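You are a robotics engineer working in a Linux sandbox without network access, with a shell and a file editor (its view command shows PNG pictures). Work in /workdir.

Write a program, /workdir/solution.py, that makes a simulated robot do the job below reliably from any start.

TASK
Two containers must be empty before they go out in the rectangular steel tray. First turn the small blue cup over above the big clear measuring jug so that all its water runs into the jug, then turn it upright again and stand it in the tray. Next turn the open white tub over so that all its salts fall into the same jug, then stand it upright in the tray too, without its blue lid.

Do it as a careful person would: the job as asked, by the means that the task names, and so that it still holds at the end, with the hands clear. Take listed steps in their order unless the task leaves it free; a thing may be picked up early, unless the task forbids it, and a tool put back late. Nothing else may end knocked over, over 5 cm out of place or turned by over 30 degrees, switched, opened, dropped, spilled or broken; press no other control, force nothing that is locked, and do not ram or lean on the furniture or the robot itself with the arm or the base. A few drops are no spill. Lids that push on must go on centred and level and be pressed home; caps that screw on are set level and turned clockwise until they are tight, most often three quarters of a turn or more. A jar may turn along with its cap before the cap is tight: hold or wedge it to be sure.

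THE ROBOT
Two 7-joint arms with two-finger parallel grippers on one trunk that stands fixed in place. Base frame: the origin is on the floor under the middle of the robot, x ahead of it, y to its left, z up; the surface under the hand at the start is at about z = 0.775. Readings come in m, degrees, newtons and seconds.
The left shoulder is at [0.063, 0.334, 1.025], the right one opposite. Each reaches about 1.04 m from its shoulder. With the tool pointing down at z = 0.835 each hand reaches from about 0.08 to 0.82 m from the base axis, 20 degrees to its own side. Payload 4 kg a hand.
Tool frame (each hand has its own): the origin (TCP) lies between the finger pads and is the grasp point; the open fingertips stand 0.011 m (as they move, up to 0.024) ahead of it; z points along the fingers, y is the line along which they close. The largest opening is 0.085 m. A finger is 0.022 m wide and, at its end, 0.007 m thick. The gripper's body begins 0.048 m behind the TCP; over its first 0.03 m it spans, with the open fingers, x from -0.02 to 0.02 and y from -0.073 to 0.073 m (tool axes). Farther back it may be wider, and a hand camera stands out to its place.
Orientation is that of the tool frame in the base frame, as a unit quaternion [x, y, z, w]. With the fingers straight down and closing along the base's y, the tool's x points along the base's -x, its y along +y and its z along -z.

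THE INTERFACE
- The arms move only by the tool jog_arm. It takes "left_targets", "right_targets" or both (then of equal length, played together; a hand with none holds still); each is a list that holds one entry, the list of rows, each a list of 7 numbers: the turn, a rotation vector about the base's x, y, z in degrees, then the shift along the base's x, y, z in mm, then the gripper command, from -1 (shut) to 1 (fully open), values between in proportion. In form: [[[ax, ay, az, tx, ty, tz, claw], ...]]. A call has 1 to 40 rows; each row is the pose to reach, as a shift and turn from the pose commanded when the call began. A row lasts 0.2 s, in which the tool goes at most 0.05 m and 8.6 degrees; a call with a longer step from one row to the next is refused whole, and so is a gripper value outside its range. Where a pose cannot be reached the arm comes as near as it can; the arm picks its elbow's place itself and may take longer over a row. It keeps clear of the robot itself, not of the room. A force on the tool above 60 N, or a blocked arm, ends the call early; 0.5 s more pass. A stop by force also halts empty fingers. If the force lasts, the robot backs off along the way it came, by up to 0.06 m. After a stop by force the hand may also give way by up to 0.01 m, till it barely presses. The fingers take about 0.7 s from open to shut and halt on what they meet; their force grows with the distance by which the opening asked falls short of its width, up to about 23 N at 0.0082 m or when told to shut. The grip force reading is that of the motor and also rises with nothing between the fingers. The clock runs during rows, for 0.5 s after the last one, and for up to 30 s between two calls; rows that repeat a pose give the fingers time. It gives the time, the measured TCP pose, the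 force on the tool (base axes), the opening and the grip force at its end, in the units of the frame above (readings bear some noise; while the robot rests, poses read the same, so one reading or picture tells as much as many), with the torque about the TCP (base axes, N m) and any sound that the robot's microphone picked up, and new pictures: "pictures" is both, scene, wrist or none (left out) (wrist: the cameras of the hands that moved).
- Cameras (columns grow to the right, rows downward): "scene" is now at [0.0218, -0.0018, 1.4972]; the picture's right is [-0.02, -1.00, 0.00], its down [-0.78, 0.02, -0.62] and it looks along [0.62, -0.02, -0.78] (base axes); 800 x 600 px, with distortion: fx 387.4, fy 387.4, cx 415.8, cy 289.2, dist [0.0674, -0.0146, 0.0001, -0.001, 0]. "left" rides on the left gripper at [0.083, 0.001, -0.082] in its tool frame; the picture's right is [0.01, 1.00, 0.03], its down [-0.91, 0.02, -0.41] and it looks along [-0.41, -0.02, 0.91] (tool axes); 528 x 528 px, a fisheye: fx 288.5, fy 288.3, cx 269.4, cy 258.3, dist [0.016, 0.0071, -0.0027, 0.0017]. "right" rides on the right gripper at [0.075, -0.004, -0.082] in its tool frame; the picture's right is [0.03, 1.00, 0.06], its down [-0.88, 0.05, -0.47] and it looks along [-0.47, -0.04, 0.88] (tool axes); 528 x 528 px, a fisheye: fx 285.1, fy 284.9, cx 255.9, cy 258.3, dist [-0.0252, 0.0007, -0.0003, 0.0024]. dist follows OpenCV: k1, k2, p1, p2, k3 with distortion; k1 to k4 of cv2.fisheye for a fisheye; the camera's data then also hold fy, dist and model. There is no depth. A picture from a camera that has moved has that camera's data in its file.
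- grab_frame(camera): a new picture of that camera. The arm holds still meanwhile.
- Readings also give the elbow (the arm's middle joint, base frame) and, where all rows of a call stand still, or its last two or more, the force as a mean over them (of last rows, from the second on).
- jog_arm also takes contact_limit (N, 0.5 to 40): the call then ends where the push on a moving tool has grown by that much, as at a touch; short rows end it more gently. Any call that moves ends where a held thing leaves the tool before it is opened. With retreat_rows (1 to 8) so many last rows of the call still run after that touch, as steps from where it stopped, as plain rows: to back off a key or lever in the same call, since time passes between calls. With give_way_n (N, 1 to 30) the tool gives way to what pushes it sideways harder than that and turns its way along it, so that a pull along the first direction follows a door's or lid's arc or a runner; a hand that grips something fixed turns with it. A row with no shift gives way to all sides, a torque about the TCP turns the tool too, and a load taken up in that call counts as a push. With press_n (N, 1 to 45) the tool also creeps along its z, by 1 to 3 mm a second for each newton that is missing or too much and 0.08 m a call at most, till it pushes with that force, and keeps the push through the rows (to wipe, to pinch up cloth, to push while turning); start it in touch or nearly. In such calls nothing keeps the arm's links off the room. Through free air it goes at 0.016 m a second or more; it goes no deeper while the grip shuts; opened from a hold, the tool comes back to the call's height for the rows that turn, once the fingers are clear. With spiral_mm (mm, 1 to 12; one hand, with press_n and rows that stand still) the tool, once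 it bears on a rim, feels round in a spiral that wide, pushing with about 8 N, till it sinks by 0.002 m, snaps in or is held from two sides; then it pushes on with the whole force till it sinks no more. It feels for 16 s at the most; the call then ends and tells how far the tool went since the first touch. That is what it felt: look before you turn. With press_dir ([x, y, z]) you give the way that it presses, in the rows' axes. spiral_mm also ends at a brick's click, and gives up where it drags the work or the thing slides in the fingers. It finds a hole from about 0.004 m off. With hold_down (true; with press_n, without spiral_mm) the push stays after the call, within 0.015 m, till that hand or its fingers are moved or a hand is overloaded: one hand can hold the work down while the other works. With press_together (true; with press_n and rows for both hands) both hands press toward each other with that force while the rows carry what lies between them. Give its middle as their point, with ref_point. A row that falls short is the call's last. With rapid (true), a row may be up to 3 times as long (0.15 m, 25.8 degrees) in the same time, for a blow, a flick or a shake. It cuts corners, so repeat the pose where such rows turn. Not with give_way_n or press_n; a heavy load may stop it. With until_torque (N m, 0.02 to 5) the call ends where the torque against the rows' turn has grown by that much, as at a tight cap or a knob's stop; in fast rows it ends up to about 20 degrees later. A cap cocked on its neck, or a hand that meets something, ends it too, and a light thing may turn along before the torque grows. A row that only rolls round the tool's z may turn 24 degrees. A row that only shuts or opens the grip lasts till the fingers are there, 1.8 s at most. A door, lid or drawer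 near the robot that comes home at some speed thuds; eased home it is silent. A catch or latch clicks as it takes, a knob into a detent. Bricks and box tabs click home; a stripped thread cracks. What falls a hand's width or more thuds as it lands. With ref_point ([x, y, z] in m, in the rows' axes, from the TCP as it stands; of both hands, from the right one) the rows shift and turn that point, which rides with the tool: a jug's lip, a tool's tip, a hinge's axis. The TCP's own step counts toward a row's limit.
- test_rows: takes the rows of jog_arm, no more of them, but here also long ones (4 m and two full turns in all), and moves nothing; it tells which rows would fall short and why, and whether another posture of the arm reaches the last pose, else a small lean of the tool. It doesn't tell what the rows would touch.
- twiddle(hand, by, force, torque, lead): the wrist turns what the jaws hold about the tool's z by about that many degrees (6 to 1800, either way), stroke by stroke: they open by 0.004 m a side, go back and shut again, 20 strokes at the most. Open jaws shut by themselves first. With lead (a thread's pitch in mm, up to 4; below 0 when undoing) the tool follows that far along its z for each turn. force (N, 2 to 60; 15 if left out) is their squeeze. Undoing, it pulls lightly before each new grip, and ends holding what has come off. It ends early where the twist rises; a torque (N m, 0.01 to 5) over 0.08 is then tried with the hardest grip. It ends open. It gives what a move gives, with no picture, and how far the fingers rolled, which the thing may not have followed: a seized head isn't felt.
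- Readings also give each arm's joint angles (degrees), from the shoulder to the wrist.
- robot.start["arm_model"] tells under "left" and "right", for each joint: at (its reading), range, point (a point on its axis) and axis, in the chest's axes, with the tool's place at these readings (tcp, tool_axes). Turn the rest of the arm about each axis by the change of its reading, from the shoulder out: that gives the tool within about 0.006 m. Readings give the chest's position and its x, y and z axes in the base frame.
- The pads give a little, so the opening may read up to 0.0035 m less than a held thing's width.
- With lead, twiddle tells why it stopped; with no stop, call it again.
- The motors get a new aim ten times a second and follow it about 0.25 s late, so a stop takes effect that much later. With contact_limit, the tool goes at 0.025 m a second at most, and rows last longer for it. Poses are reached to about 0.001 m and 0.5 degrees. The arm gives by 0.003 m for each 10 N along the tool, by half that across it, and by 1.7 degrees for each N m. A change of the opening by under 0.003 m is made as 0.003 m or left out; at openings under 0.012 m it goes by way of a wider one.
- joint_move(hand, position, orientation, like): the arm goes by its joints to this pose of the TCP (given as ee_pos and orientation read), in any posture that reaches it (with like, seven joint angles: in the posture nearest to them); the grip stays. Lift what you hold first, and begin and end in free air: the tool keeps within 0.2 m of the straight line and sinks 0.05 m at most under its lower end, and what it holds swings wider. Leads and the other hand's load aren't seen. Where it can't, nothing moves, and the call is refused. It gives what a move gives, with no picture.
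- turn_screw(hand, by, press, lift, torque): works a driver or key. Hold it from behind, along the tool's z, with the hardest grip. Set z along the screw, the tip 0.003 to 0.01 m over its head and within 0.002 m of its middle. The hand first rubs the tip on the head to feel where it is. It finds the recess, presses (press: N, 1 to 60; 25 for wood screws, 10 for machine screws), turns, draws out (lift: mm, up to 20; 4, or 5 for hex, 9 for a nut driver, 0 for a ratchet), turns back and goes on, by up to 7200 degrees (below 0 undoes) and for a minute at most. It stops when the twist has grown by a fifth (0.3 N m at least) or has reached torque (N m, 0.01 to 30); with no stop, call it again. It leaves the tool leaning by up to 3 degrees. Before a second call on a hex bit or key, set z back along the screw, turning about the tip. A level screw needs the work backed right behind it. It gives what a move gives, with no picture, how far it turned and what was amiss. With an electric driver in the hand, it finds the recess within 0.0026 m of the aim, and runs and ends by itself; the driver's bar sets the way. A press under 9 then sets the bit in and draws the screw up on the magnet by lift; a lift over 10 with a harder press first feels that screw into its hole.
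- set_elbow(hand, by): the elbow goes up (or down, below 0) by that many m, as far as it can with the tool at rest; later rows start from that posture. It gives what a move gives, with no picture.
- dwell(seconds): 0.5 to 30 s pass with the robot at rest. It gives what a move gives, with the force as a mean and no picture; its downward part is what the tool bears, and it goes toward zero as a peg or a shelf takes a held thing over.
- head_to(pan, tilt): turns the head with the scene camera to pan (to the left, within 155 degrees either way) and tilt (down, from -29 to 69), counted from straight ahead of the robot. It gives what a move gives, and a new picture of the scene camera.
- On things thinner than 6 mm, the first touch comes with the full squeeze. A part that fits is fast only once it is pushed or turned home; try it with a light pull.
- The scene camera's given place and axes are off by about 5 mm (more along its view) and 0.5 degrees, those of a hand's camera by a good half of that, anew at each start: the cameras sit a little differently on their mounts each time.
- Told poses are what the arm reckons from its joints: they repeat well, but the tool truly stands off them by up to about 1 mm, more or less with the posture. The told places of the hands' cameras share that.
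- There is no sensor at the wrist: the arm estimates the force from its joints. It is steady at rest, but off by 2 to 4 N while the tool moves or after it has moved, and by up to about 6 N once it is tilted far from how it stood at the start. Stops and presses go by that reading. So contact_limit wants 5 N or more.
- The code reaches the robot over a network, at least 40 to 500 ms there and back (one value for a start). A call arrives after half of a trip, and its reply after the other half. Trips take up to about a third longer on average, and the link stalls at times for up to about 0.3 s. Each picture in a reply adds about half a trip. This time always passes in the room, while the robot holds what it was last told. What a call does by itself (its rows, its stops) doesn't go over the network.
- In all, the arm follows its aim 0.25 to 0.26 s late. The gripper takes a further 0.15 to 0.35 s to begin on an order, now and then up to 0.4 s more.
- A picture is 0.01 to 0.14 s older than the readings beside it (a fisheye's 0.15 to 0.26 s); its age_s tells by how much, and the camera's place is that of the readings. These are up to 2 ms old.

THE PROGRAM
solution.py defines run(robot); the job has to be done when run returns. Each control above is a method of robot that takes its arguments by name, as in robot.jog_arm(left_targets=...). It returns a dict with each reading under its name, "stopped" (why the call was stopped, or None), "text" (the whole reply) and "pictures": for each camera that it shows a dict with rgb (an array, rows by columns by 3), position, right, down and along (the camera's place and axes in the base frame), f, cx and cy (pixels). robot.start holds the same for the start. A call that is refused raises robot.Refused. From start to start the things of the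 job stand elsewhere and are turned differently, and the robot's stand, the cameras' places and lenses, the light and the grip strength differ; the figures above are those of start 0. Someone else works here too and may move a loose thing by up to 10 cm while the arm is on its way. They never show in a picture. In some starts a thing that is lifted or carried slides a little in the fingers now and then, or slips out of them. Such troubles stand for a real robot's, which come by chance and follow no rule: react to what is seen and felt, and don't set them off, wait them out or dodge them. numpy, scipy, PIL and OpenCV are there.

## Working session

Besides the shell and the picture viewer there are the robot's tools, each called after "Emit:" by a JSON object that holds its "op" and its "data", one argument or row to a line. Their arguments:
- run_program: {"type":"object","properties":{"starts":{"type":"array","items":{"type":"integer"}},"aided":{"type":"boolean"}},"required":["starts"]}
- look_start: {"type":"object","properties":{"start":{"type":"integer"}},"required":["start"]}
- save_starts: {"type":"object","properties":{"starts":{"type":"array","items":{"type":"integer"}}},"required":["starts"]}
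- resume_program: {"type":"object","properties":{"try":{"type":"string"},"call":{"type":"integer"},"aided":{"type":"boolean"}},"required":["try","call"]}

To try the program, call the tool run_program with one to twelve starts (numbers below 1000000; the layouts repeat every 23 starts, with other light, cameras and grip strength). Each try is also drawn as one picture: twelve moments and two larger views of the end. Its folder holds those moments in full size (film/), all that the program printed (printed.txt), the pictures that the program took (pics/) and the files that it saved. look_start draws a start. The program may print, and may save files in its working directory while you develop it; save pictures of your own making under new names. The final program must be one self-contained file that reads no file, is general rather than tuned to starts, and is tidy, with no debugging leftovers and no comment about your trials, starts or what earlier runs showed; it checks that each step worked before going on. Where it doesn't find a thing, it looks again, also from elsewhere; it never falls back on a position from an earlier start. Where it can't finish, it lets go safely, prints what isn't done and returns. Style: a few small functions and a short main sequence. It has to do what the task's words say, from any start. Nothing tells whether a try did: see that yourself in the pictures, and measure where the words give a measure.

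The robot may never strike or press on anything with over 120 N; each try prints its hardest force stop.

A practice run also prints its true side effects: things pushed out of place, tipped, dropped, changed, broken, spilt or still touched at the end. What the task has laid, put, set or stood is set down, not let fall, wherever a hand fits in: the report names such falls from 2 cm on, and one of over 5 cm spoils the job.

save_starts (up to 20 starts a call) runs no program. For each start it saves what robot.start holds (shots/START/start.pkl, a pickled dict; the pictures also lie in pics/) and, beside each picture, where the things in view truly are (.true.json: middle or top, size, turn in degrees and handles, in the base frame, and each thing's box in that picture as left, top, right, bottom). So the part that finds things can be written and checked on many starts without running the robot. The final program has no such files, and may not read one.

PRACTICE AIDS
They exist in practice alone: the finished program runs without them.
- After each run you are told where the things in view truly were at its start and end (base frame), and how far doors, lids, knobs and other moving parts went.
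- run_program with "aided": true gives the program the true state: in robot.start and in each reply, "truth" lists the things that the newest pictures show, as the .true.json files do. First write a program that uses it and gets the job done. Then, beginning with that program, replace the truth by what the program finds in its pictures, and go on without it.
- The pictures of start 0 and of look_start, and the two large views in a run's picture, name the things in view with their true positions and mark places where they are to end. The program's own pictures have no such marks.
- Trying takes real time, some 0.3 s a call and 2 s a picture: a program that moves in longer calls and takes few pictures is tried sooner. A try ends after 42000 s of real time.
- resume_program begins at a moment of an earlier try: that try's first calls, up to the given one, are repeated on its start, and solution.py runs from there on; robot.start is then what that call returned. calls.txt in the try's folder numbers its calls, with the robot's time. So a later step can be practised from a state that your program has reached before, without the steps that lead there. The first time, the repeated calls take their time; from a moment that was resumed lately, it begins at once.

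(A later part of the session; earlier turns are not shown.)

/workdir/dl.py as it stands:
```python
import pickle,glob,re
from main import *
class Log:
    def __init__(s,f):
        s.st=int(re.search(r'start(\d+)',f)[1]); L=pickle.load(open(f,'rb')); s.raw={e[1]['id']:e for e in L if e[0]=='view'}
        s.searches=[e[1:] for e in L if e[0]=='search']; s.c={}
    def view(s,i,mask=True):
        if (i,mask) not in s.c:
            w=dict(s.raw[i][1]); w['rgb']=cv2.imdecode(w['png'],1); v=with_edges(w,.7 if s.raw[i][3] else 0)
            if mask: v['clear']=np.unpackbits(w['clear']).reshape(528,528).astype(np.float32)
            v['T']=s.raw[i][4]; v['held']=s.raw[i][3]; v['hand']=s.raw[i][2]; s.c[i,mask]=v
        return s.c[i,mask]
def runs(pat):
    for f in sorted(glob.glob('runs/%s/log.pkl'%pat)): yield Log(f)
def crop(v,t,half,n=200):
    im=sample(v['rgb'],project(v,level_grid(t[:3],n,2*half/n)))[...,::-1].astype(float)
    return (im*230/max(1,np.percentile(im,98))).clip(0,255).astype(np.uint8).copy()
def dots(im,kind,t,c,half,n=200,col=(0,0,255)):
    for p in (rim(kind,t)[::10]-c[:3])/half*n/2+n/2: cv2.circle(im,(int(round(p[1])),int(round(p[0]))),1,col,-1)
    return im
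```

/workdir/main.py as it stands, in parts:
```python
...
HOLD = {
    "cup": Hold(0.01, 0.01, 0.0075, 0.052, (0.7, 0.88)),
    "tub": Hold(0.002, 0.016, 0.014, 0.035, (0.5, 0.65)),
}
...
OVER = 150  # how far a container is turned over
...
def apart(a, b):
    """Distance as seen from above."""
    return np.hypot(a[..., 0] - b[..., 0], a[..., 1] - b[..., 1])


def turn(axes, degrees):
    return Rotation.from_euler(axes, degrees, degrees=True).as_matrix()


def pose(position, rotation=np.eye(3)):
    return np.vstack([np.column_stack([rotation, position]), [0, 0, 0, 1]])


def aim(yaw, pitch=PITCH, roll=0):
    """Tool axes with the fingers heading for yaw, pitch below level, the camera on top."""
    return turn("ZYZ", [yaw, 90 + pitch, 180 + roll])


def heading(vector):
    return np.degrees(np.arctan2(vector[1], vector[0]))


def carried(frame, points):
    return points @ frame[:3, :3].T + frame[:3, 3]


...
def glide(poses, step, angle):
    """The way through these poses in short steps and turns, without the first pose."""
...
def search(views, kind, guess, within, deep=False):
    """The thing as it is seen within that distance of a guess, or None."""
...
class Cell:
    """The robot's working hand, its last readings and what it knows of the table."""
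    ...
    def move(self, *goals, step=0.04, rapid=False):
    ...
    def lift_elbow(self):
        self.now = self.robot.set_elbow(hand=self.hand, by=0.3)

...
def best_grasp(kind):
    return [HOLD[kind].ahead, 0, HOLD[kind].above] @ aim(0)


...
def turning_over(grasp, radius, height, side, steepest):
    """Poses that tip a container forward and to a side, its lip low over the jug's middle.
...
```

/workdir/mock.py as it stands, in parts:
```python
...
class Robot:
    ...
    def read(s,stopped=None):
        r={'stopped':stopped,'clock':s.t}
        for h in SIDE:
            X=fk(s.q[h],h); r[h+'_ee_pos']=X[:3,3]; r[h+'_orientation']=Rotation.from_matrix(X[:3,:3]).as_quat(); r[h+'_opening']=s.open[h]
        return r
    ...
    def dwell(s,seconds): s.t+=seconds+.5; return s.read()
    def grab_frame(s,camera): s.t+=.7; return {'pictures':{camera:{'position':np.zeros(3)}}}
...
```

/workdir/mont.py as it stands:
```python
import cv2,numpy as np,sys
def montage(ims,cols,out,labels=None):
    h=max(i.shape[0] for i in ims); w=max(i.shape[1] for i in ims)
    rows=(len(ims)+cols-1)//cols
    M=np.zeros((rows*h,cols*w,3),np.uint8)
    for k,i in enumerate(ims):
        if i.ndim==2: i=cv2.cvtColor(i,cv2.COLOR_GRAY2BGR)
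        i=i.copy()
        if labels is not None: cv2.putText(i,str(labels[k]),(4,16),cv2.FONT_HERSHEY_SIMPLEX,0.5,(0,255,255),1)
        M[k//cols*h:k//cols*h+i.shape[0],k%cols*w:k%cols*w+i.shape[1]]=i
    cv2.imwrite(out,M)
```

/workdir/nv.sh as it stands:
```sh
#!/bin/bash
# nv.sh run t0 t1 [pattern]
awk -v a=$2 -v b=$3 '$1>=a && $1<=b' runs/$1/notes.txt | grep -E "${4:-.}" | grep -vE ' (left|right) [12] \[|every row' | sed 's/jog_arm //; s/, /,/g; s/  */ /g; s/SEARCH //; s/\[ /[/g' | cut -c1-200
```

View /workdir/v/b.png

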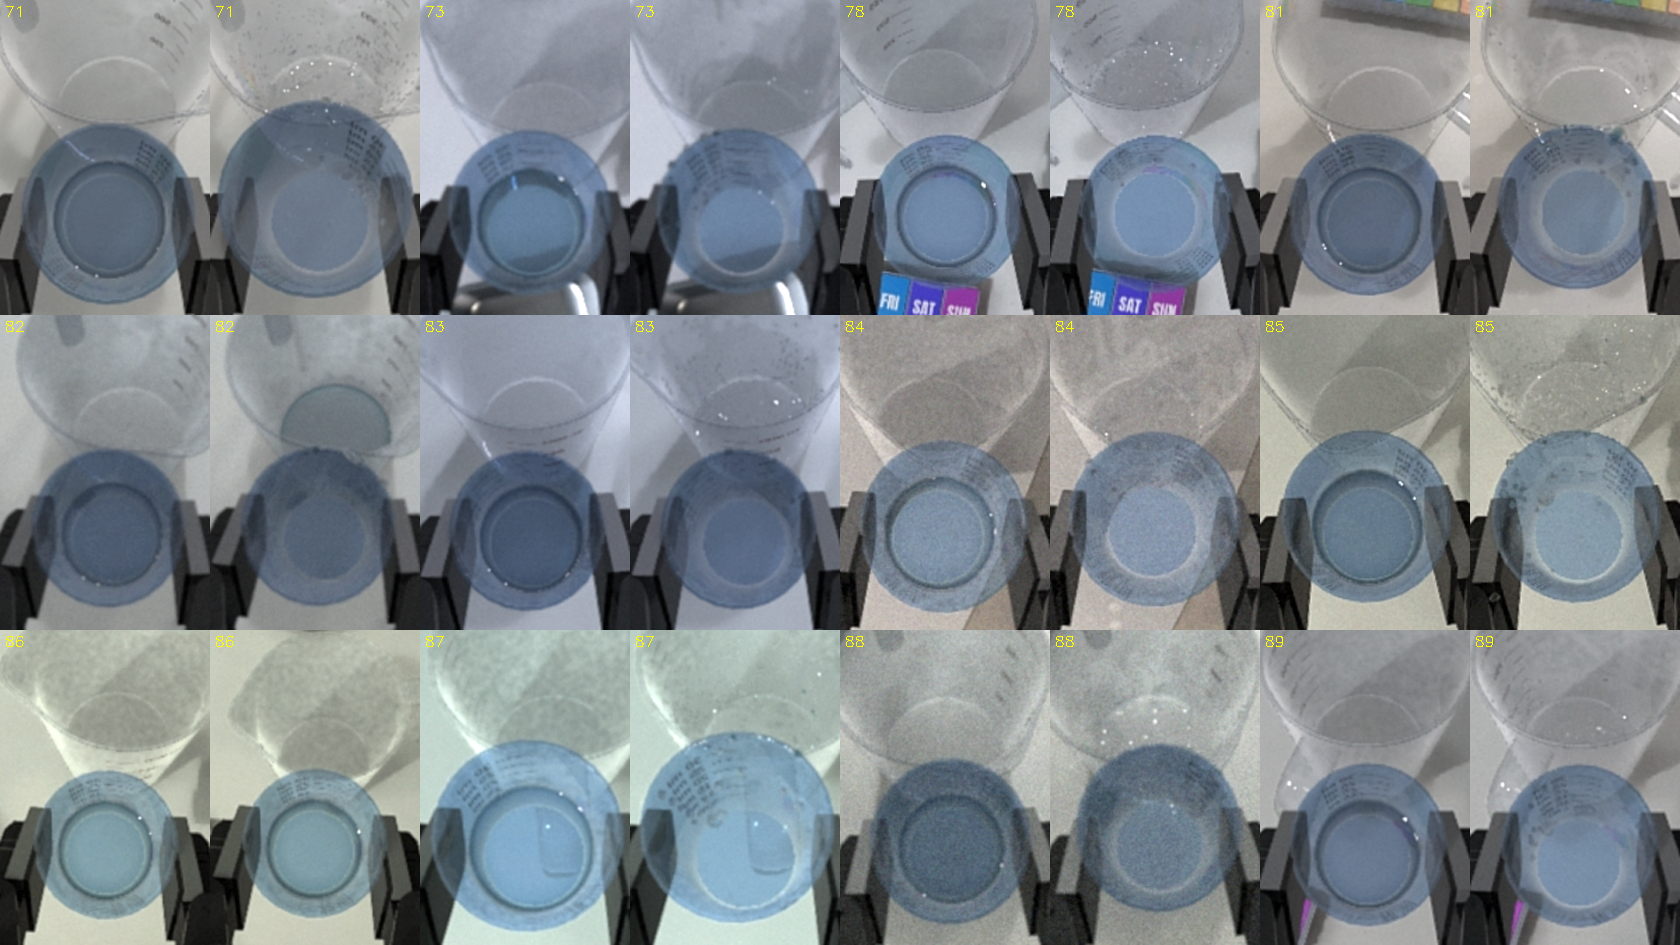

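View /workdir/v/a.png

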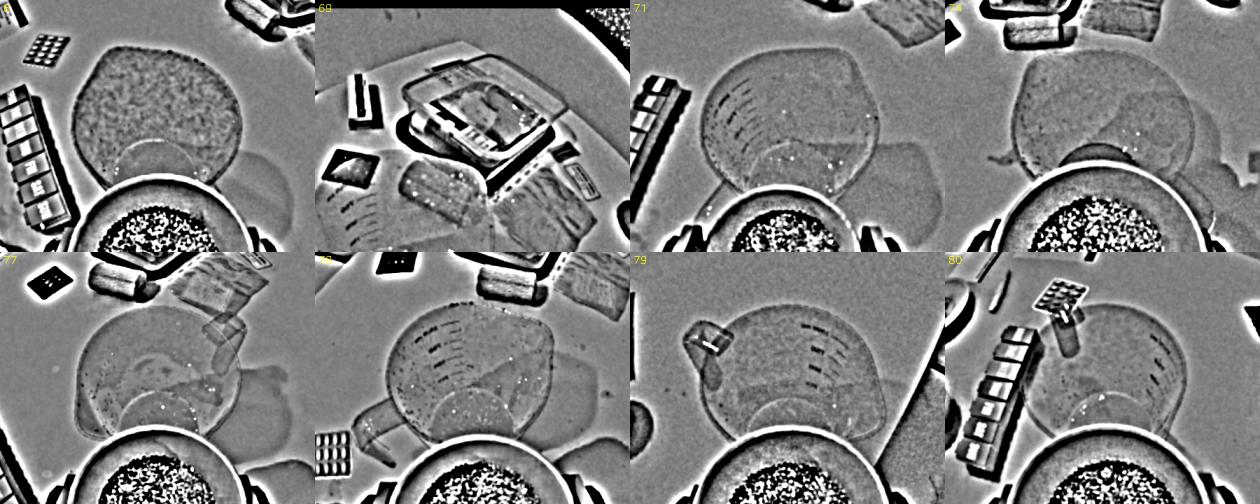

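```bash
cd /workdir && cat > wt.py <<'E'
import sys,glob,numpy as np
for f in sorted(glob.glob('runs/%s/notes.txt'%sys.argv[1])):
    L=[l.split() for l in open(f)]; t=np.array([float(l[0]) for l in L]); w=np.array([float(l[-1][1:]) for l in L])
    d=[float(l[0]) for l in L if 'dwell' in l]
    if not d: continue
    T=d[0]+np.array([-25,-15,-9,-2,0,6,9,14,22,30,45,60]); W=np.interp(T,t,w)
    T2=d[-1]+np.array([-9,-2,0,6,14,22,30]); W2=np.interp(T2,t,w)
    print(f[5:16],(np.diff(W)/np.diff(T)).round().astype(int),(np.diff(W2)/np.diff(T2)).round().astype(int))
E
python wt.py '014*'; ls runs/014_start78/film; python -c "
import cv2; print(cv2.imread('runs/014_start78/film.png').shape)
import glob
for f in sorted(glob.glob('runs/014_start78/film/*.png'))[-3:]: print(f,cv2.imread(f).shape)"
```

```text
014_start71 [  4   8  65  96  98 110  98  91  89  83  67] [27 28 28 33 34 28]
014_start73 [ 4 10 48 64 21  4  4  4  3  3 12] [29 46 68 64  5 35]
014_start78 [ 5  6 58 77 83 97 72 82 78 66 71] [58 88 96 99 99 78]
014_start81 [ 2  5 46 50  3  4  3  4  3  3  4] [31 61 22 13 41 49]
014_start82 [ 8  7 43  4  3  5  2  3  3  3  3] [31 38 42 44 48 32]
014_start83 [ 3  6 53 72 78 81 73 75 74 65 69] [64 72 63 93 94 91]
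014_start84 [ 4  6 52 71 72 88 61 75 64 64 65] [16 14 15 15 17 16]
014_start85 [  9   6  67 105  96 142  69  93  82  78  61] [20 21 20 18 17  8]
014_start86 [ 6  5 58 80 83 95 77 77 80 65 73] [ 98 107  87  67  56  32]
014_start87 [  9  10  67 104  98 134  78  99  81  85  71] [ 67 104  98  99  99  81]
014_start88 [ 7  5 52 76 81 85 75 75 78 64 70] [ 60  63  81 100 115  70]
014_start89 [11  5 50 71 71 85 64 67 65 61 62] [51 55 78 90 92 79]
00_0s.png
01_12s.png
02_32s.png
03_44s.png
04_65s.png
05_78s.png
06_102s.png
07_114s.png
08_142s.png
09_159s.png
10_192s.png
11_211s.png
(1000, 1280, 3)
runs/014_start78/film/09_159s.png (400, 640, 3)
runs/014_start78/film/10_192s.png (400, 640, 3)
runs/014_start78/film/11_211s.png (400, 640, 3)
```

```bash
cd /workdir && ./nv.sh 014_start85 86 113 | grep -v OPT | cut -c1-150; sed -n 46,56p runs/014_start85/calls.txt; python - <<'E'
from main import *
g=best_grasp('cup')
for st in (90,45):
  for t,P in list(zip(np.linspace(6,OVER,25),turning_over(g,.021,.041,1,st)))[::2]:
    ax=P[:3,:3]@aim(0)[2]; print(st,t,P[:3,3].round(3),'axis head %.0f'%heading(ax),'rim',carried(P,g).round(3),'pitch %.0f'%np.degrees(np.arcsin(-P[2,2])))
E
```

```text
 86.2 #43 set_elbow left 0 [0.4995,0.0329,0.9233] [12,31,2,108,-66,48,123] E [0.28,0.29,1.38] 0.0375 18.3 [-0.3,-2.3,-1.5] @216
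 87.9 HOLD cup 14 0.78/0.00 FULL grasp [12.5 -0. 13.9] err [-0.3 -0.6 -2.9] tilt 3 @224
 87.9 jug [14] 0.08/0.04 [0.516 -0.117 0.841 0.906 0. ] moved [0.1 -0.8 0. ] err [1.8 0.4 -5.4] tilt 0 @224
 90.4 HOLD cup 15 0.77/0.00 FULL grasp [12.6 0.1 13.8] err [0.1 -0.5 -3.1] tilt 3 @249
 90.4 jug [15] 0.10/0.05 [0.518 -0.122 0.841 0.906 0. ] moved [1.8 -4.8 0. ] err [3.6 -4.4 -5.4] tilt 0 @249
 92.7 HOLD cup 16 0.77/0.00 FULL grasp [12.4 -0.2 13.7] err [-0.3 -0.6 -3.1] tilt 4 @256
 92.7 jug [16] 0.11/0.06 [0.517 -0.122 0.841 0.906 0. ] moved [-0.4 -0.2 0. ] err [3.2 -4.6 -5.4] tilt 0 @256
 95.7 #51 left 5 [0.4971,-0.0837,0.8928] [29,37,3,100,-65,38,105] E [0.28,0.21,1.36] 0.0375 18.4 [-0.6,-0.7,-0.1] @272
 102.2 #52 left 25 [0.5137,-0.11,0.9848] [20,65,1,102,-118,103,1] E [0.42,0.2,1.2] 0.0375 18.2 [0.1,-3.5,0.0] @702
 104.6 #53 dwell left 0 [0.5134,-0.1102,0.9848] [20,65,1,102,-118,103,1] E [0.42,0.2,1.2] 0.0375 18.3 [0.1,-3.4,-0.1] @953
 111.0 #54 left 26 [0.4973,-0.0839,0.8931] [0,45,-43,98,-7,20,59] E [0.36,0.33,1.32] 0.0375 18.5 [0.5,-0.8,-2.0] @1569
 112.7 #55 left 4 [0.5047,-0.0008,0.8982] [-18,49,-55,105,-4,19,71] E [0.36,0.44,1.3] 0.0375 17.9 [0.5,-1.7,0.6] @1734
 112.7 HOLD cup 17 0.76/0.00 empty grasp [12.6 -0.3 13.9] err [-0.3 -1.5 -3. ] tilt 4 @1784
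46 88.3 s grab_frame
47 90.4 s jog_arm
48 90.8 s grab_frame
49 92.7 s jog_arm
50 93.1 s grab_frame
51 95.7 s jog_arm
52 102.2 s jog_arm
53 104.6 s dwell
54 111.0 s jog_arm
55 112.7 s jog_arm
56 113.1 s grab_frame
90 6.0 [-0.038 -0.016  0.056] axis head 29 rim [-0.027 -0.015  0.065] pitch 50
90 18.0 [-0.035 -0.023  0.061] axis head 39 rim [-0.023 -0.019  0.067] pitch 60
90 30.0 [-0.026 -0.032  0.064] axis head 57 rim [-0.015 -0.024  0.068] pitch 69
90 42.0 [-0.004 -0.039  0.065] axis head 90 rim [ 0.    -0.026  0.067] pitch 72
90 54.0 [ 0.016 -0.032  0.064] axis head 123 rim [ 0.012 -0.019  0.063] pitch 69
90 66.0 [ 0.022 -0.023  0.062] axis head 141 rim [ 0.015 -0.012  0.058] pitch 60
90 78.0 [ 0.021 -0.016  0.058] axis head 151 rim [ 0.013 -0.007  0.051] pitch 50
90 90.0 [ 0.017 -0.012  0.052] axis head 156 rim [ 0.009 -0.004  0.043] pitch 40
90 102.0 [ 0.011 -0.009  0.052] axis head 159 rim [ 0.005 -0.002  0.041] pitch 28
90 114.0 [ 0.005 -0.006  0.079] axis head 161 rim [ 0.001 -0.     0.066] pitch 17
90 126.0 [-0.001 -0.004  0.103] axis head 162 rim [-0.002  0.001  0.09 ] pitch 6
90 138.0 [-0.007 -0.002  0.125] axis head 162 rim [-0.005  0.002  0.111] pitch -6
90 150.0 [-0.012 -0.001  0.143] axis head 161 rim [-0.008  0.003  0.129] pitch -17
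45 6.0 [-0.008 -0.033  0.055] axis head 93 rim [ 0.002 -0.031  0.065] pitch 45
45 18.0 [-0.004 -0.036  0.058] axis head 99 rim [ 0.005 -0.03   0.067] pitch 45
45 30.0 [ 0.    -0.037  0.061] axis head 106 rim [ 0.008 -0.027  0.068] pitch 45
45 42.0 [ 0.005 -0.036  0.062] axis head 113 rim [ 0.01  -0.024  0.067] pitch 45
45 54.0 [ 0.01  -0.033  0.061] axis head 121 rim [ 0.011 -0.019  0.063] pitch 45
45 66.0 [ 0.014 -0.028  0.06 ] axis head 130 rim [ 0.012 -0.014  0.058] pitch 45
45 78.0 [ 0.017 -0.02   0.057] axis head 144 rim [ 0.012 -0.008  0.051] pitch 45
45 90.0 [ 0.017 -0.012  0.052] axis head 156 rim [ 0.009 -0.004  0.043] pitch 40
45 102.0 [ 0.011 -0.009  0.052] axis head 159 rim [ 0.005 -0.002  0.041] pitch 28
45 114.0 [ 0.005 -0.006  0.079] axis head 161 rim [ 0.001 -0.     0.066] pitch 17
45 126.0 [-0.001 -0.004  0.103] axis head 162 rim [-0.002  0.001  0.09 ] pitch 6
45 138.0 [-0.007 -0.002  0.125] axis head 162 rim [-0.005  0.002  0.111] pitch -6
45 150.0 [-0.012 -0.001  0.143] axis head 161 rim [-0.008  0.003  0.129] pitch -17
```

```bash
cd /workdir && cat > e5.py <<'E'

import time as _tm
def run(robot):
    c=Cell(robot); J=np.array([.514,-.1175,.846]); yaw=-84
    c.hand='right'; c.move(pose([.5,-.25,1.1],aim(55,50)),pose([.455,-.225,.9],aim(60,25)),pose([.455,-.225,.765],aim(60,15)))
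    c.hand='left'; c.asked=.0338; g=np.array([.0124,0,.0165])@aim(0)
    d=turn('Z',yaw+DIR)[:,0]
    W=pose(J+OFF*d,turn('Z',yaw))@list(turning_over(g,.021,.041,1,90))
    def pic(n):
        t=_tm.time(); r=robot.grab_frame(camera='right'); cv2.imwrite('s%02d.png'%n,r['pictures']['right']['rgb'][...,::-1])
    c.move(W[0],step=.025); a=1
    for b in STOPS:
        t=_tm.time(); t0=c.now['clock']; c.move(*glide([c.tool,*W[a:b]],.04,RATE if a>5 else 20),rapid=True); a=b; print(6*b,c.now['clock'],round((_tm.time()-t)/(c.now['clock']-t0),1)); pic(b)
    for i in range(3):
        t=_tm.time(); robot.dwell(seconds=2); print('dwell',round((_tm.time()-t)/2.5,1)); pic(30+i)
E
(cat main.py e5.py; echo "OFF,DIR,STOPS,RATE=0.04,150,[8,11,13,15,17],3") > solution.py
cat > sv.py <<'E'
import sys,glob,cv2,numpy as np
from mont import montage
F=sorted(glob.glob('runs/%s*/s*.png'%sys.argv[1])); ims=[]
for f in F:
    im=cv2.imread(f).astype(float); im=(im*235/np.percentile(im,98)).clip(0,255).astype(np.uint8)
    ims.append(cv2.resize(im[20:400,120:400],None,fx=1.4,fy=1.4,interpolation=cv2.INTER_CUBIC))
montage(ims,4,'v/a.png',[f[-6:-4] for f in F])
E
```

```text
(no output)
```

Emit:
{"op": "resume_program", "data": {
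  "try": "014_start85",
  "call": 50
}}

```text
start 85: the program crashed; ended at 99 s after 1 calls; force stops 0; side effects: spare cup is still touched; picture: runs/015_start85/film.png
truly, at the start (base frame, m): blue dosing cup middle [0.44, -0.353, 0.727], turned -138.0 degrees; measuring jug middle [0.512, -0.132, 0.776], turned -98.0 degrees; dressing tray top [0.428, 0.208, 0.709], turned 87.0 degrees; salts tub middle [0.274, -0.4, 0.733], turned -16.0 degrees; Sunday lid middle [0.659, 0.115, 0.73], turned to -0.0 degrees (shut 0.0, open 125.0); steel gallipot middle [0.548, 0.161, 0.723], turned 116.0 degrees; Saturday lid middle [0.674, 0.095, 0.73], turned to -0.0 degrees (shut 0.0, open 125.0); Friday lid middle [0.69, 0.075, 0.73], turned to -0.0 degrees (shut 0.0, open 125.0); Thursday lid middle [0.705, 0.055, 0.73], turned to -0.0 degrees (shut 0.0, open 125.0); Wednesday lid middle [0.721, 0.035, 0.73], turned to -0.0 degrees (shut 0.0, open 125.0); pill box middle [0.704, 0.055, 0.717], turned 128.0 degrees; dressing tray middle [0.428, 0.208, 0.726], turned 87.0 degrees; Tuesday lid middle [0.736, 0.016, 0.73], turned to -0.0 degrees (shut 0.0, open 125.0); Monday lid middle [0.752, -0.004, 0.73], turned to -0.0 degrees (shut 0.0, open 125.0); tweezer arm middle [0.741, 0.162, 0.711], turned to -0.0 degrees (shut 0.0, open 2.0); tweezers middle [0.747, 0.159, 0.708], turned -119.0 degrees
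truly, at the end (base frame, m): blue dosing cup middle [0.506, -0.015, 0.894], turned -143.0 degrees; measuring jug middle [0.512, -0.132, 0.776], turned -98.0 degrees; dressing tray top [0.428, 0.208, 0.709], turned 87.0 degrees; salts tub middle [0.274, -0.4, 0.733], turned -16.0 degrees; steel gallipot middle [0.548, 0.161, 0.723], turned 116.0 degrees; Sunday lid middle [0.659, 0.115, 0.73], turned to -0.0 degrees (shut 0.0, open 125.0); Saturday lid middle [0.674, 0.095, 0.73], turned to -0.0 degrees (shut 0.0, open 125.0); Friday lid middle [0.69, 0.075, 0.73], turned to -0.0 degrees (shut 0.0, open 125.0); Thursday lid middle [0.705, 0.055, 0.73], turned to -0.0 degrees (shut 0.0, open 125.0); Wednesday lid middle [0.721, 0.035, 0.73], turned to -0.0 degrees (shut 0.0, open 125.0); gauze swab middle [0.577, -0.341, 0.708], its own corners [[0.603, -0.301, 0.71], [0.537, -0.315, 0.707], [0.55, -0.381, 0.708], [0.617, -0.367, 0.708]], 100% lying open; pill box middle [0.704, 0.055, 0.717], turned 128.0 degrees; Tuesday lid middle [0.736, 0.016, 0.73], turned to -0.0 degrees (shut 0.0, open 125.0); dressing tray middle [0.428, 0.208, 0.726], turned 87.0 degrees; clear plastic bag middle [0.575, -0.372, 0.708]; Monday lid middle [0.752, -0.004, 0.73], turned to -0.0 degrees (shut 0.0, open 125.0)
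truly, parts that move: Sunday lid turns from 0 (shut) to 125 (open) degrees: -0 at the start, -0 to -0 on the way, -0 at the end; Saturday lid turns from 0 (shut) to 125 (open) degrees: -0 at the start, -0 to -0 on the way, -0 at the end; Friday lid turns from 0 (shut) to 125 (open) degrees: -0 at the start, -0 to -0 on the way, -0 at the end; Thursday lid turns from 0 (shut) to 125 (open) degrees: -0 at the start, -0 to -0 on the way, -0 at the end; Wednesday lid turns from 0 (shut) to 125 (open) degrees: -0 at the start, -0 to -0 on the way, -0 at the end; Tuesday lid turns from 0 (shut) to 125 (open) degrees: -0 at the start, -0 to -0 on the way, -0 at the end; Monday lid turns from 0 (shut) to 125 (open) degrees: -0 at the start, -0 to -0 on the way, -0 at the end; tweezer arm turns from 0 (shut) to 2 (open) degrees: -0 at the start, -0 to -0 on the way, -0 at the end
Traceback (most recent call last):
  File "solution.py", line 693, in run
    c.hand='right'; c.move(pose([.5,-.25,1.1],aim(55,50)),pose([.455,-.225,.9],aim(60,25)),pose([.455,-.225,.765],aim(60,15)))
                    ~~~~~~^^^^^^^^^^^^^^^^^^^^^^^^^^^^^^^^^^^^^^^^^^^^^^^^^^^^^^^^^^^^^^^^^^^^^^^^^^^^^^^^^^^^^^^^^^^^^^^^^^^^
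  File "solution.py", line 351, in move
    raise Trouble(self.now["stopped"])
<run_path>.Trouble: stopped in row 13 (right hand): the arm was blocked (upper arm on something outside); the commanded pose is now the measured one
```

```bash
cd /workdir && python - <<'E'
s=open('e5.py').read()
s=s.replace("c.move(pose([.5,-.25,1.1],aim(55,50)),pose([.455,-.225,.9],aim(60,25)),pose([.455,-.225,.765],aim(60,15)))","c.move(pose([.53,-.24,1.1],aim(50,55)),pose([.455,-.225,.9],aim(55,55))); c.lift_elbow(); c.move(pose([.455,-.225,.77],aim(58,30))); c.lift_elbow(); c.move(pose([.455,-.225,.765],aim(60,18)))")
open('e5.py','w').write(s)
from mock import *
R=Robot({'cup':np.zeros(5),'tub':np.zeros(5)},.7,.9,None,verbose=True); c=Cell(R); c.hand='right'
c.move(pose([.53,-.24,1.1],aim(50,55)));c.move(pose([.455,-.225,.9],aim(55,55))); c.lift_elbow(); c.move(pose([.455,-.225,.77],aim(58,30))); c.lift_elbow(); c.move(pose([.455,-.225,.765],aim(60,18)))
print(min(t[3][3][1] for t in R.trace))
E
(cat main.py e5.py; echo "OFF,DIR,STOPS,RATE=0.04,150,[8,11,13,15,17],3") > solution.py
```

```text
2 right 7 [ 0.53 -0.24  1.1 ] [50. 55. -0.] [ 34   9  49 100 -43  64  80] [ 0.12 -0.3   1.44] None
4 right 7 [ 0.45 -0.22  0.9 ] [55. 55. -0.] [ 24  22  41 132 -76  48 130] [ 0.21 -0.27  1.41] None
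8 right 5 [ 0.48 -0.22  0.77] [58. 30.  0.] [  18   78   56  134 -111  117  175] [ 0.46 -0.21  1.1 ] None
11 right 3 [ 0.52 -0.21  0.78] [60. 19.  1.] [  10   79   44  122 -112  117  175] [ 0.47 -0.27  1.1 ] None
-0.40407689078022924
```

```bash
cd /workdir && python - <<'E'
s=open('e5.py').read()
a=s.index("c.move(pose([.53"); b=s.index("\n",a)
m="c.move(pose([.6,-.24,1.1],aim(60,55)),pose([.53,-.26,.92],aim(86,45))); c.lift_elbow(); c.move(pose([.515,-.26,.775],aim(90,15)))"
open('e5.py','w').write(s[:a]+m+s[b:])
from mock import *
R=Robot({'cup':np.zeros(5),'tub':np.zeros(5)},.7,.9,None,verbose=True); c=Cell(R); c.hand='right'
exec(m)
print(min(t[3][3][1] for t in R.trace))
E
(cat main.py e5.py; echo "OFF,DIR,STOPS,RATE=0.04,150,[8,11,13,15,17],3") > solution.py
```

```text
3 right 13 [ 0.53 -0.26  0.92] [86. 45. -0.] [  5  41  37  98 -63  85 144] [ 0.34 -0.31  1.34] None
7 right 5 [ 0.51 -0.26  0.78] [90. 15.  0.] [-30  73  -6  87 -56  81 160] [ 0.4  -0.54  1.15] None
-0.5384513282095504
```

Emit:
{"op": "resume_program", "data": {
  "try": "014_start85",
  "call": 50
}}

```text
start 85: the program ran to its end; ended at 130 s after 20 calls; force stops 0; side effects: spare cup tipped; spare cup is still touched; something was spilt; picture: runs/016_start85/film.png
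truly, at the start (base frame, m): blue dosing cup middle [0.44, -0.353, 0.727], turned -138.0 degrees; measuring jug middle [0.512, -0.132, 0.776], turned -98.0 degrees; dressing tray top [0.428, 0.208, 0.709], turned 87.0 degrees; salts tub middle [0.274, -0.4, 0.733], turned -16.0 degrees; Sunday lid middle [0.659, 0.115, 0.73], turned to -0.0 degrees (shut 0.0, open 125.0); steel gallipot middle [0.548, 0.161, 0.723], turned 116.0 degrees; Saturday lid middle [0.674, 0.095, 0.73], turned to -0.0 degrees (shut 0.0, open 125.0); Friday lid middle [0.69, 0.075, 0.73], turned to -0.0 degrees (shut 0.0, open 125.0); Thursday lid middle [0.705, 0.055, 0.73], turned to -0.0 degrees (shut 0.0, open 125.0); Wednesday lid middle [0.721, 0.035, 0.73], turned to -0.0 degrees (shut 0.0, open 125.0); pill box middle [0.704, 0.055, 0.717], turned 128.0 degrees; dressing tray middle [0.428, 0.208, 0.726], turned 87.0 degrees; Tuesday lid middle [0.736, 0.016, 0.73], turned to -0.0 degrees (shut 0.0, open 125.0); Monday lid middle [0.752, -0.004, 0.73], turned to -0.0 degrees (shut 0.0, open 125.0); tweezer arm middle [0.741, 0.162, 0.711], turned to -0.0 degrees (shut 0.0, open 2.0); tweezers middle [0.747, 0.159, 0.708], turned -119.0 degrees
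truly, at the end (base frame, m): blue dosing cup middle [0.523, -0.107, 0.889], turned -17.0 degrees; measuring jug middle [0.512, -0.132, 0.776], turned -98.0 degrees; dressing tray top [0.428, 0.208, 0.709], turned 87.0 degrees; salts tub middle [0.274, -0.4, 0.733], turned -16.0 degrees; gauze swab middle [0.577, -0.341, 0.708], its own corners [[0.603, -0.301, 0.71], [0.537, -0.315, 0.707], [0.55, -0.381, 0.708], [0.617, -0.367, 0.708]], 100% lying open; clear plastic bag middle [0.575, -0.372, 0.708]; plaster strip middle [0.598, -0.377, 0.707], its own corners [[0.644, -0.316, 0.707], [0.561, -0.311, 0.707], [0.552, -0.439, 0.707], [0.635, -0.444, 0.707]], 100% lying open; crepe bandage middle [0.691, -0.264, 0.725]; antiseptic bottle middle [0.708, -0.359, 0.726], turned -93.0 degrees; burn gel sachet middle [0.562, -0.48, 0.708]; bottle cap middle [0.747, -0.361, 0.726], turned -93.0 degrees; first aid box middle [0.723, -0.424, 0.745], turned 177.0 degrees; gauze swab middle [0.732, -0.416, 0.732], its own corners [[0.75, -0.374, 0.744], [0.689, -0.397, 0.726], [0.712, -0.458, 0.726], [0.773, -0.437, 0.745]], 100% lying open; first aid lid middle [0.724, -0.423, 0.712], turned -3.0 degrees; wipe sachet middle [0.613, -0.509, 0.708]; surgical tape roll middle [0.774, -0.349, 0.732], turned -94.0 degrees
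truly, parts that move: Sunday lid turns from 0 (shut) to 125 (open) degrees: -0 at the start, -0 to -0 on the way, -0 at the end; Saturday lid turns from 0 (shut) to 125 (open) degrees: -0 at the start, -0 to -0 on the way, -0 at the end; Friday lid turns from 0 (shut) to 125 (open) degrees: -0 at the start, -0 to -0 on the way, -0 at the end; Thursday lid turns from 0 (shut) to 125 (open) degrees: -0 at the start, -0 to -0 on the way, -0 at the end; Wednesday lid turns from 0 (shut) to 125 (open) degrees: -0 at the start, -0 to -0 on the way, -0 at the end; Tuesday lid turns from 0 (shut) to 125 (open) degrees: -0 at the start, -0 to -0 on the way, -0 at the end; Monday lid turns from 0 (shut) to 125 (open) degrees: -0 at the start, -0 to -0 on the way, -0 at the end; tweezer arm turns from 0 (shut) to 2 (open) degrees: -0 at the start, -0 to -0 on the way, -0 at the end
48 105.5 10.6
66 110.2 15.3
78 113.0 31.6
90 116.0 30.3
102 118.9 28.7
dwell 39.9
dwell 39.4
dwell 39.5
```

```bash
cd /workdir; python sv.py 016
```

```text
(no output)
```

View /workdir/v/a.png

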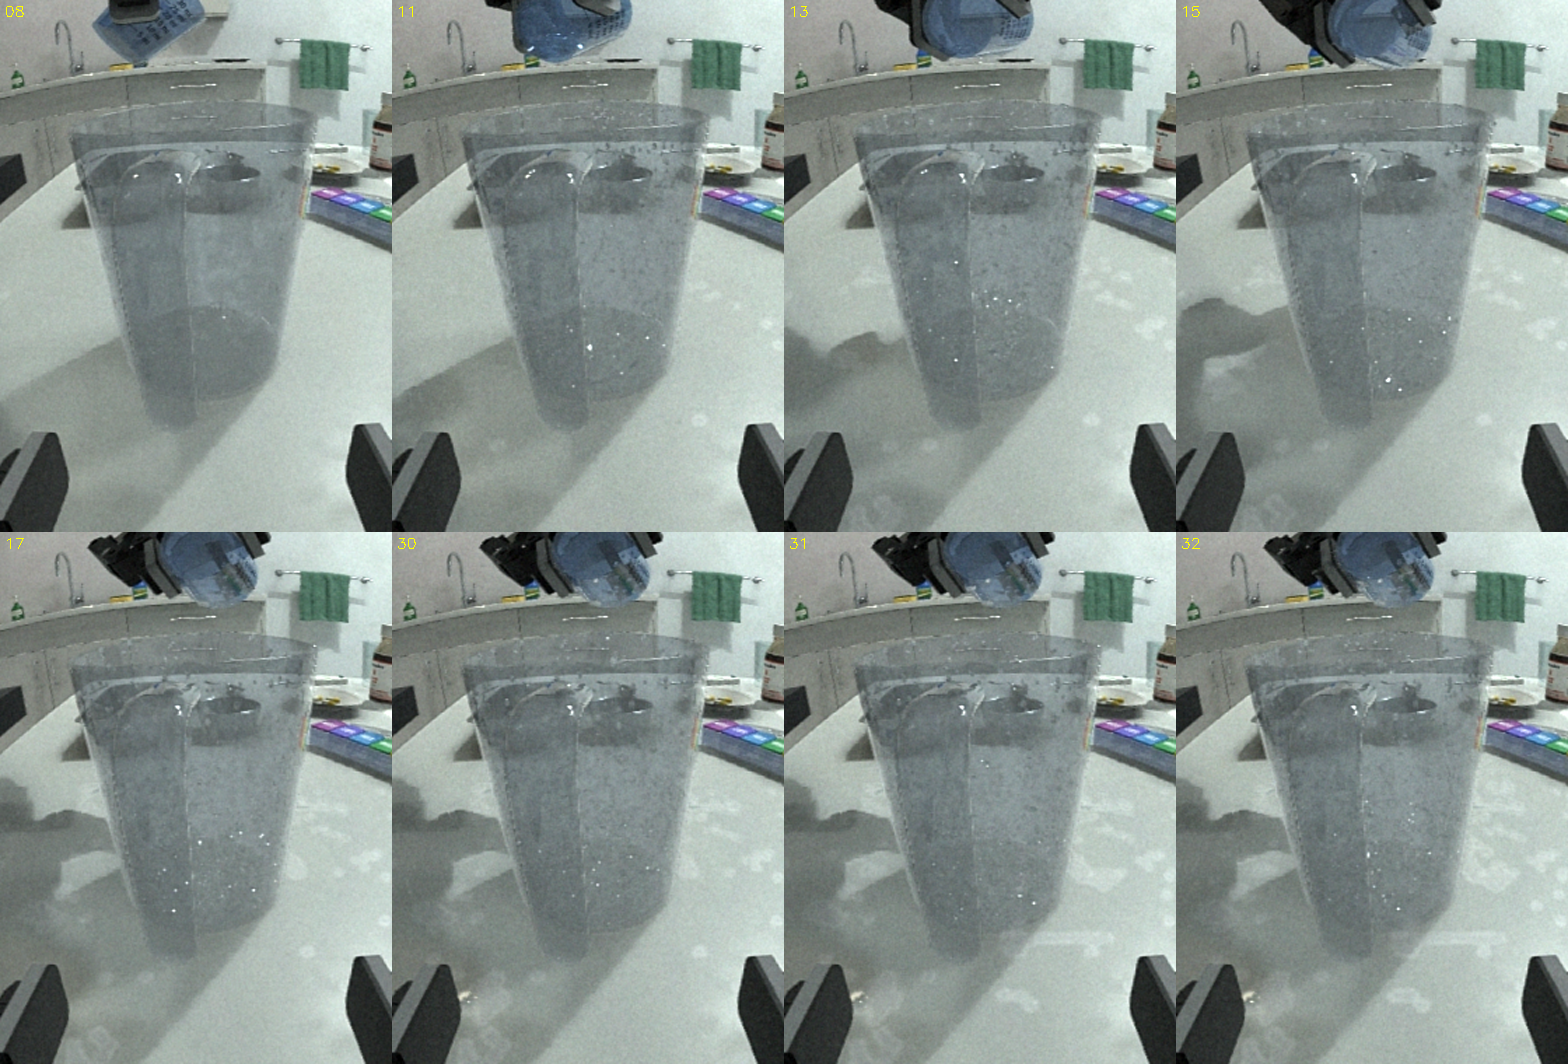

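```bash
cd /workdir && export OMP_NUM_THREADS=1; python - <<'E'
from dl import *
sev={73:0,81:0,82:0,74:0,85:4,78:3,71:2,83:2,77:2,6:2,87:2,84:1,86:1,88:1,89:1,79:1,80:1}
R={}
for L in [*runs('011_*'),*runs('014_*')]:
    T=L.raw[9][4]
    if L.st not in sev: continue
    g=lambda n,i=0: T.get(n,{}).get('size',[0,0,0])[i]
    R[L.st]=(g('dressing tray')+g('measuring jug')+g('measuring jug',2),L.st,'sev',sev[L.st],T['measuring jug']['size'],T['measuring jug']['yaw'],T['measuring jug']['foot_top_z'],T['blue dosing cup']['size'],g('salts tub'),g('dressing tray'),g('pill box'),g('first aid box'))
for r in sorted(R.values()): print(*r[1:])
E
```

```text
83 sev 2 [0.161, 0.112, 0.135] -18.0 [0.689, 0.824] [0.041, 0.04, 0.039] 0.065 0.16 0 0
89 sev 1 [0.161, 0.111, 0.135] 85.0 [0.686, 0.821] [0.041, 0.04, 0.039] 0.065 0.16 0.171 0.15
79 sev 1 [0.166, 0.115, 0.139] 7.0 [0.7, 0.839] [0.042, 0.041, 0.041] 0.067 0.165 0 0
6 sev 2 [0.167, 0.116, 0.14] 180.0 [0.707, 0.848] [0.043, 0.041, 0.041] 0.068 0.166 0 0
78 sev 3 [0.168, 0.116, 0.14] 57.0 [0.709, 0.849] [0.043, 0.042, 0.041] 0.068 0.166 0.178 0.157
85 sev 4 [0.168, 0.116, 0.14] -98.0 [0.706, 0.846] [0.043, 0.042, 0.041] 0.068 0.166 0.178 0.157
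80 sev 1 [0.169, 0.117, 0.141] 48.0 [0.707, 0.848] [0.043, 0.042, 0.041] 0.068 0.167 0 0
77 sev 2 [0.169, 0.117, 0.141] -97.0 [0.704, 0.846] [0.043, 0.042, 0.041] 0.068 0.168 0 0
86 sev 1 [0.169, 0.117, 0.141] -165.0 [0.703, 0.845] [0.043, 0.042, 0.041] 0.068 0.168 0.179 0.158
81 sev 0 [0.178, 0.123, 0.149] -54.0 [0.758, 0.907] [0.045, 0.044, 0.043] 0.072 0.177 0.189 0.167
82 sev 0 [0.179, 0.124, 0.15] 87.0 [0.747, 0.896] [0.045, 0.044, 0.044] 0.072 0.178 0.19 0.167
84 sev 1 [0.181, 0.126, 0.152] -72.0 [0.771, 0.923] [0.046, 0.045, 0.044] 0.073 0.18 0 0
88 sev 1 [0.181, 0.126, 0.152] 83.0 [0.757, 0.909] [0.046, 0.045, 0.044] 0.073 0.18 0.193 0.17
73 sev 0 [0.183, 0.127, 0.153] 168.0 [0.763, 0.916] [0.046, 0.045, 0.045] 0.074 0.181 0.194 0.171
71 sev 2 [0.183, 0.127, 0.153] 114.0 [0.771, 0.924] [0.046, 0.045, 0.045] 0.074 0.182 0.194 0
87 sev 2 [0.185, 0.128, 0.155] 95.0 [0.778, 0.933] [0.047, 0.046, 0.045] 0.075 0.183 0.196 0.173
74 sev 0 [0.185, 0.128, 0.155] 155.0 [0.786, 0.941] [0.047, 0.046, 0.045] 0.075 0.184 0.197 0.173
```

```bash
cd /workdir && cat > gs.py <<'E'
import sys,glob,re
for f in sorted(glob.glob('runs/%s/notes.txt'%sys.argv[1])):
    out=[];last=None
    for l in open(f):
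        m=re.search(r'([\d.]+) HOLD (\w+) (\d+) ([\d.]+)/\S+ (\w+)(?: grasp \[(.*?)\])?(?:.*tilt (\d+))?',l)
        if not m: continue
        g=[float(x) for x in m[6].split()] if m[6] else [99,0,99]
        key=(m[2],g,m[7],m[5])
        if last is None or last[0]!=key[0] or max(abs(a-b) for a,b in zip(g,last[1]))>2.5 or abs(int(last[2] or 0)-int(key[2] or 0))>2 or (key[3]!=last[3]):
            out.append('%s%d#%s %s(%.0f,%.0f)t%s q%s'%('\n   '+m[2]+' ' if last is None or last[0]!=key[0] else '',float(m[1]),m[3],m[5][0],g[0],g[2],m[7],m[4][1:])); last=key
    print(f[14:-10],' | '.join(out))
E
python gs.py '014*'; ./nv.sh 014_start71 88 118 | grep -vE 'OPTI|test' | cut -c1-150
```

```text
71 
   cup 63#13 F(10,11)t0 q.64 | 70#15 e(10,10)t0 q.64 | 71#16 F(10,11)t0 q.65 | 89#17 e(12,21)t4 q.83 | 95#18 e(13,25)t4 q.82 | 179#34 e(10,10)t0 q.64 | 186#35 e(11,12)t4 q.63 | 
   tub 228#42 F(3,21)t0 q.47 | 256#46 e(1,21)t1 q.47
73 
   cup 64#13 F(10,12)t0 q.81 | 92#17 e(10,12)t0 q.75 | 100#19 F(10,12)t0 q.71 | 
   tub 130#25 F(3,19)t0 q.43 | 156#29 e(3,19)t0 q.47
78 
   cup 72#13 F(10,2)t0 q.75 | 103#17 e(10,3)t4 q.57 | 
   tub 150#25 F(0,12)t0 q.43 | 181#29 e(-0,11)t2 q.45
81 
   cup 64#13 F(10,4)t0 q.71 | 71#15 e(10,5)t1 q.70 | 72#16 F(10,4)t1 q.71 | 90#17 e(12,6)t4 q.68 | 
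   tub 134#25 F(2,12)t0 q.38 | 161#29 e(3,11)t1 q.46
82 
   cup 75#13 F(10,10)t0 q.73 | 107#17 e(10,9)t1 q.68 | 
   tub 164#25 F(3,19)t0 q.44 | 185#31 F(2,21)t0 q.46 | 205#33 e(4,21)t1 q.48 | 215#34 e(-6,14)t8 q.38 | 221#35 F(-10,15)t12 q.29 | 224#36 e(-13,14)t15 q.23
83 
   cup 64#13 F(10,9)t0 q.71 | 90#17 e(10,8)t0 q.71 | 
   tub 135#25 F(2,15)t0 q.40 | 143#27 F(0,18)t1 q.44 | 162#29 e(1,18)t0 q.43
84 
   cup 75#13 F(11,6)t0 q.66 | 107#17 e(13,8)t3 q.70 | 116#18 F(12,8)t3 q.67 | 
   tub 156#25 F(3,14)t0 q.41 | 165#26 F(-0,10)t4 q.43 | 258#45 F(2,15)t0 q.42 | 278#48 F(0,13)t4 q.43 | 278#49 F(-2,10)t4 q.43 | 300#53 F(-2,9)t7 q.42 | 330#61 F(-4,7)t10 q.44 | 349#65 F(-4,10)t14 q.31 | 367#68 F(-3,9)t18 q.32 | 367#69 F(-9,4)t18 q.23 | 382#75 F(-10,6)t18 q.19 | 416#83 F(-10,0)t23 q.18 | 424#84 N(99,99)tNone q.16 | 523#104 e(2,14)t0 q.37 | 643#122 e(1,18)t4 q.32
85 
   cup 79#13 F(10,13)t0 q.65 | 87#14 F(12,14)t3 q.78 | 112#17 e(13,14)t4 q.76 | 136#23 F(12,15)t3 q.64 | 
   tub 175#29 F(2,20)t0 q.40 | 220#43 F(0,23)t0 q.36 | 315#59 F(3,20)t0 q.49 | 340#68 F(0,21)t2 q.39 | 340#69 F(1,18)t2 q.44 | 360#70 e(2,24)t2 q.48 | 370#71 e(-3,21)t6 q.45
86 
   cup 72#13 F(9,10)t0 q.76 | 82#15 e(10,10)t0 q.79 | 84#16 F(9,10)t0 q.78 | 92#17 F(10,10)t3 q.78 | 111#21 e(15,13)t5 q.86 | 119#22 e(24,22)t10 q.63 | 
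   tub 162#30 F(2,16)t0 q.37 | 180#33 F(0,19)t0 q.42 | 180#34 F(2,16)t0 q.41 | 211#42 e(0,16)t1 q.46 | 222#44 e(-2,19)t1 q.49
87 
   cup 71#13 F(10,11)t0 q.80 | 101#17 e(14,12)t5 q.82 | 
   tub 149#25 F(4,17)t0 q.45 | 158#26 F(1,17)t3 q.43 | 178#32 F(1,17)t9 q.43 | 178#33 F(-0,13)t9 q.39 | 178#35 F(-2,7)t9 q.39 | 195#38 F(-2,6)t12 q.41 | 195#39 F(-4,-0)t12 q.40 | 212#44 F(-5,-2)t15 q.40 | 212#47 F(-6,-10)t15 q.32
88 
   cup 64#13 F(10,10)t0 q.62 | 91#17 e(14,14)t1 q.70 | 98#18 e(18,17)t4 q.78 | 
   tub 136#25 F(3,18)t0 q.46 | 166#29 e(1,17)t2 q.50
89 
   cup 81#13 F(10,7)t0 q.64 | 112#17 e(10,6)t0 q.63 | 122#19 F(10,7)t0 q.59 | 
   tub 159#25 F(1,17)t0 q.36 | 167#26 F(0,-0)t0 q.42 | 196#30 e(-5,-0)t0 q.39 | 204#31 e(-3,2)t30 q.39 | 207#32 e(-5,1)t26 q.48
 89.4 #56 right 4 [0.7081,-0.0378,0.9862] [-3,44,-24,72,-28,41,73] E [0.35,-0.35,1.33] 0.0405 10.5 [0.8,-1.0,0.1] @1566
 89.4 HOLD cup 17 0.83/0.00 empty grasp [12.3 -0. 20.8] err [2.1 -0.6 -3. ] tilt 4 @1578
 93.1 #59 right 13 [0.5321,0.2507,0.9815] [29,43,-21,73,-22,29,54] E [0.32,-0.19,1.33] 0.0401 8.8 [1.1,-0.2,0.9] @1934
 94.5 #60 set_elbow right 0 [0.5321,0.2508,0.9817] [34,42,-10,73,-36,32,63] E [0.3,-0.17,1.34] 0.0401 8.7 [1.4,-0.4,0.6] @2097
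 95.6 HOLD cup 18 0.82/0.00 empty grasp [12.7 -0.2 24.6] err [3. 0.1 -3. ] tilt 4 @2211
 95.6 tray [18] 0.19/0.15 [0.606 0.433 0.812 0.994 37.861] moved [2.3 3.5 0. ] err [1.5 6.4 36.7] tilt 0 @2211
 97.6 #64 right 3 [0.5393,0.2833,0.922] [37,50,-10,70,-39,27,66] E [0.32,-0.14,1.3] 0.0401 8.4 [0.7,-0.7,-0.5] @2384
 97.6 HOLD cup 19 0.83/0.00 empty grasp [13.2 -0.7 24.5] err [2.7 0.1 -2.5] tilt 4 @2396
 97.6 tray [19] 0.17/0.14 [0.605 0.433 0.812 0.994 38.392] moved [-0.4 -0.7 0. ] err [1.1 5.7 36.7] tilt 0 @2396
 99.4 HOLD cup 20 0.82/0.00 empty grasp [12.9 -0.3 24.6] err [2.2 0. -2.3] tilt 4 @2548
 99.4 tray [20] 0.15/0.11 [0.606 0.433 0.812 0.994 38.857] moved [1.1 0.2 0. ] err [2.2 5.9 36.7] tilt 0 @2549
 101.9 #68 right 5 [0.5633,0.3883,0.8535] [46,67,-3,43,-35,33,54] E [0.33,-0.05,1.19] 0.0391 6.2 [0.3,0.0,-0.5] @2771
 106.0 #69 right 20 [0.5639,0.3879,0.8066] [45,71,-5,44,-35,29,58] E [0.34,-0.05,1.16] 0.0391 6.5 [-1.0,-1.1,-0.5] stopped in row 17 (right hand): the
 107.3 #70 right 6 [0.5634,0.3883,0.8066] [45,71,-5,45,-35,28,58] E [0.34,-0.05,1.16] 0.0391 5.9 [-0.3,-0.6,0.8] stopped in row 4 (right hand): the fo
 112.7 #71 right 24 [0.6367,-0.0726,0.8525] [-7,48,-21,95,-59,27,113] E [0.37,-0.37,1.31] 0.0391 6.5 [0.5,-1.2,-0.1] @3744
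 117.1 #72 right 20 [0.6372,-0.072,0.7955] [-10,56,-28,96,-63,18,123] E [0.4,-0.4,1.26] 0.0391 6.1 [0.5,-1.1,0.9] stopped in row 19 (right hand): the 
```

```bash
cd /workdir && export OMP_NUM_THREADS=1; cat > t33.py <<'E'
import sys
from dl import *
N={'cup':'blue dosing cup','tub':'salts tub','jug':'measuring jug','tray':'dressing tray'}
for pat in sys.argv[1:]:
  for L in runs(pat):
    last={}
    for i in sorted(L.raw):
        _,w,hand,held,T=L.raw[i]
        for k,n in N.items():
            if n not in T: continue
            p=np.array(T[n].get('centre',T[n].get('top')))
            if k in last and k!=held and L.raw[i-1][3]!=k and apart(p,last[k])>.012:
                tc=w['tool'][:3,3]; tp=L.raw[i-1][1]['tool'][:3,3]
                print(pat[:3],L.st,k,'view',i,'held',held,'moved %.0f'%(1000*apart(p,last[k])),'TCP dist now %.3f prev %.3f'%(np.linalg.norm(tc-last[k]),np.linalg.norm(tp-last[k])))
            last[k]=p
E
python t33.py '010_*' '011_*' '014_*'
```

```text
Traceback (most recent call last):
  File "/workdir/t33.py", line 5, in <module>
    for L in runs(pat):
             ~~~~^^^^^
  File "/workdir/dl.py", line 14, in runs
    for f in sorted(glob.glob('runs/%s/log.pkl'%pat)): yield Log(f)
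                                                             ~~~^^^
  File "/workdir/dl.py", line 5, in __init__
    s.st=int(re.search(r'start(\d+)',f)[1]); L=pickle.load(open(f,'rb')); s.raw={e[1]['id']:e for e in L if e[0]=='view'}
                                                                                                            ~^^^
IndexError: string index out of range
```

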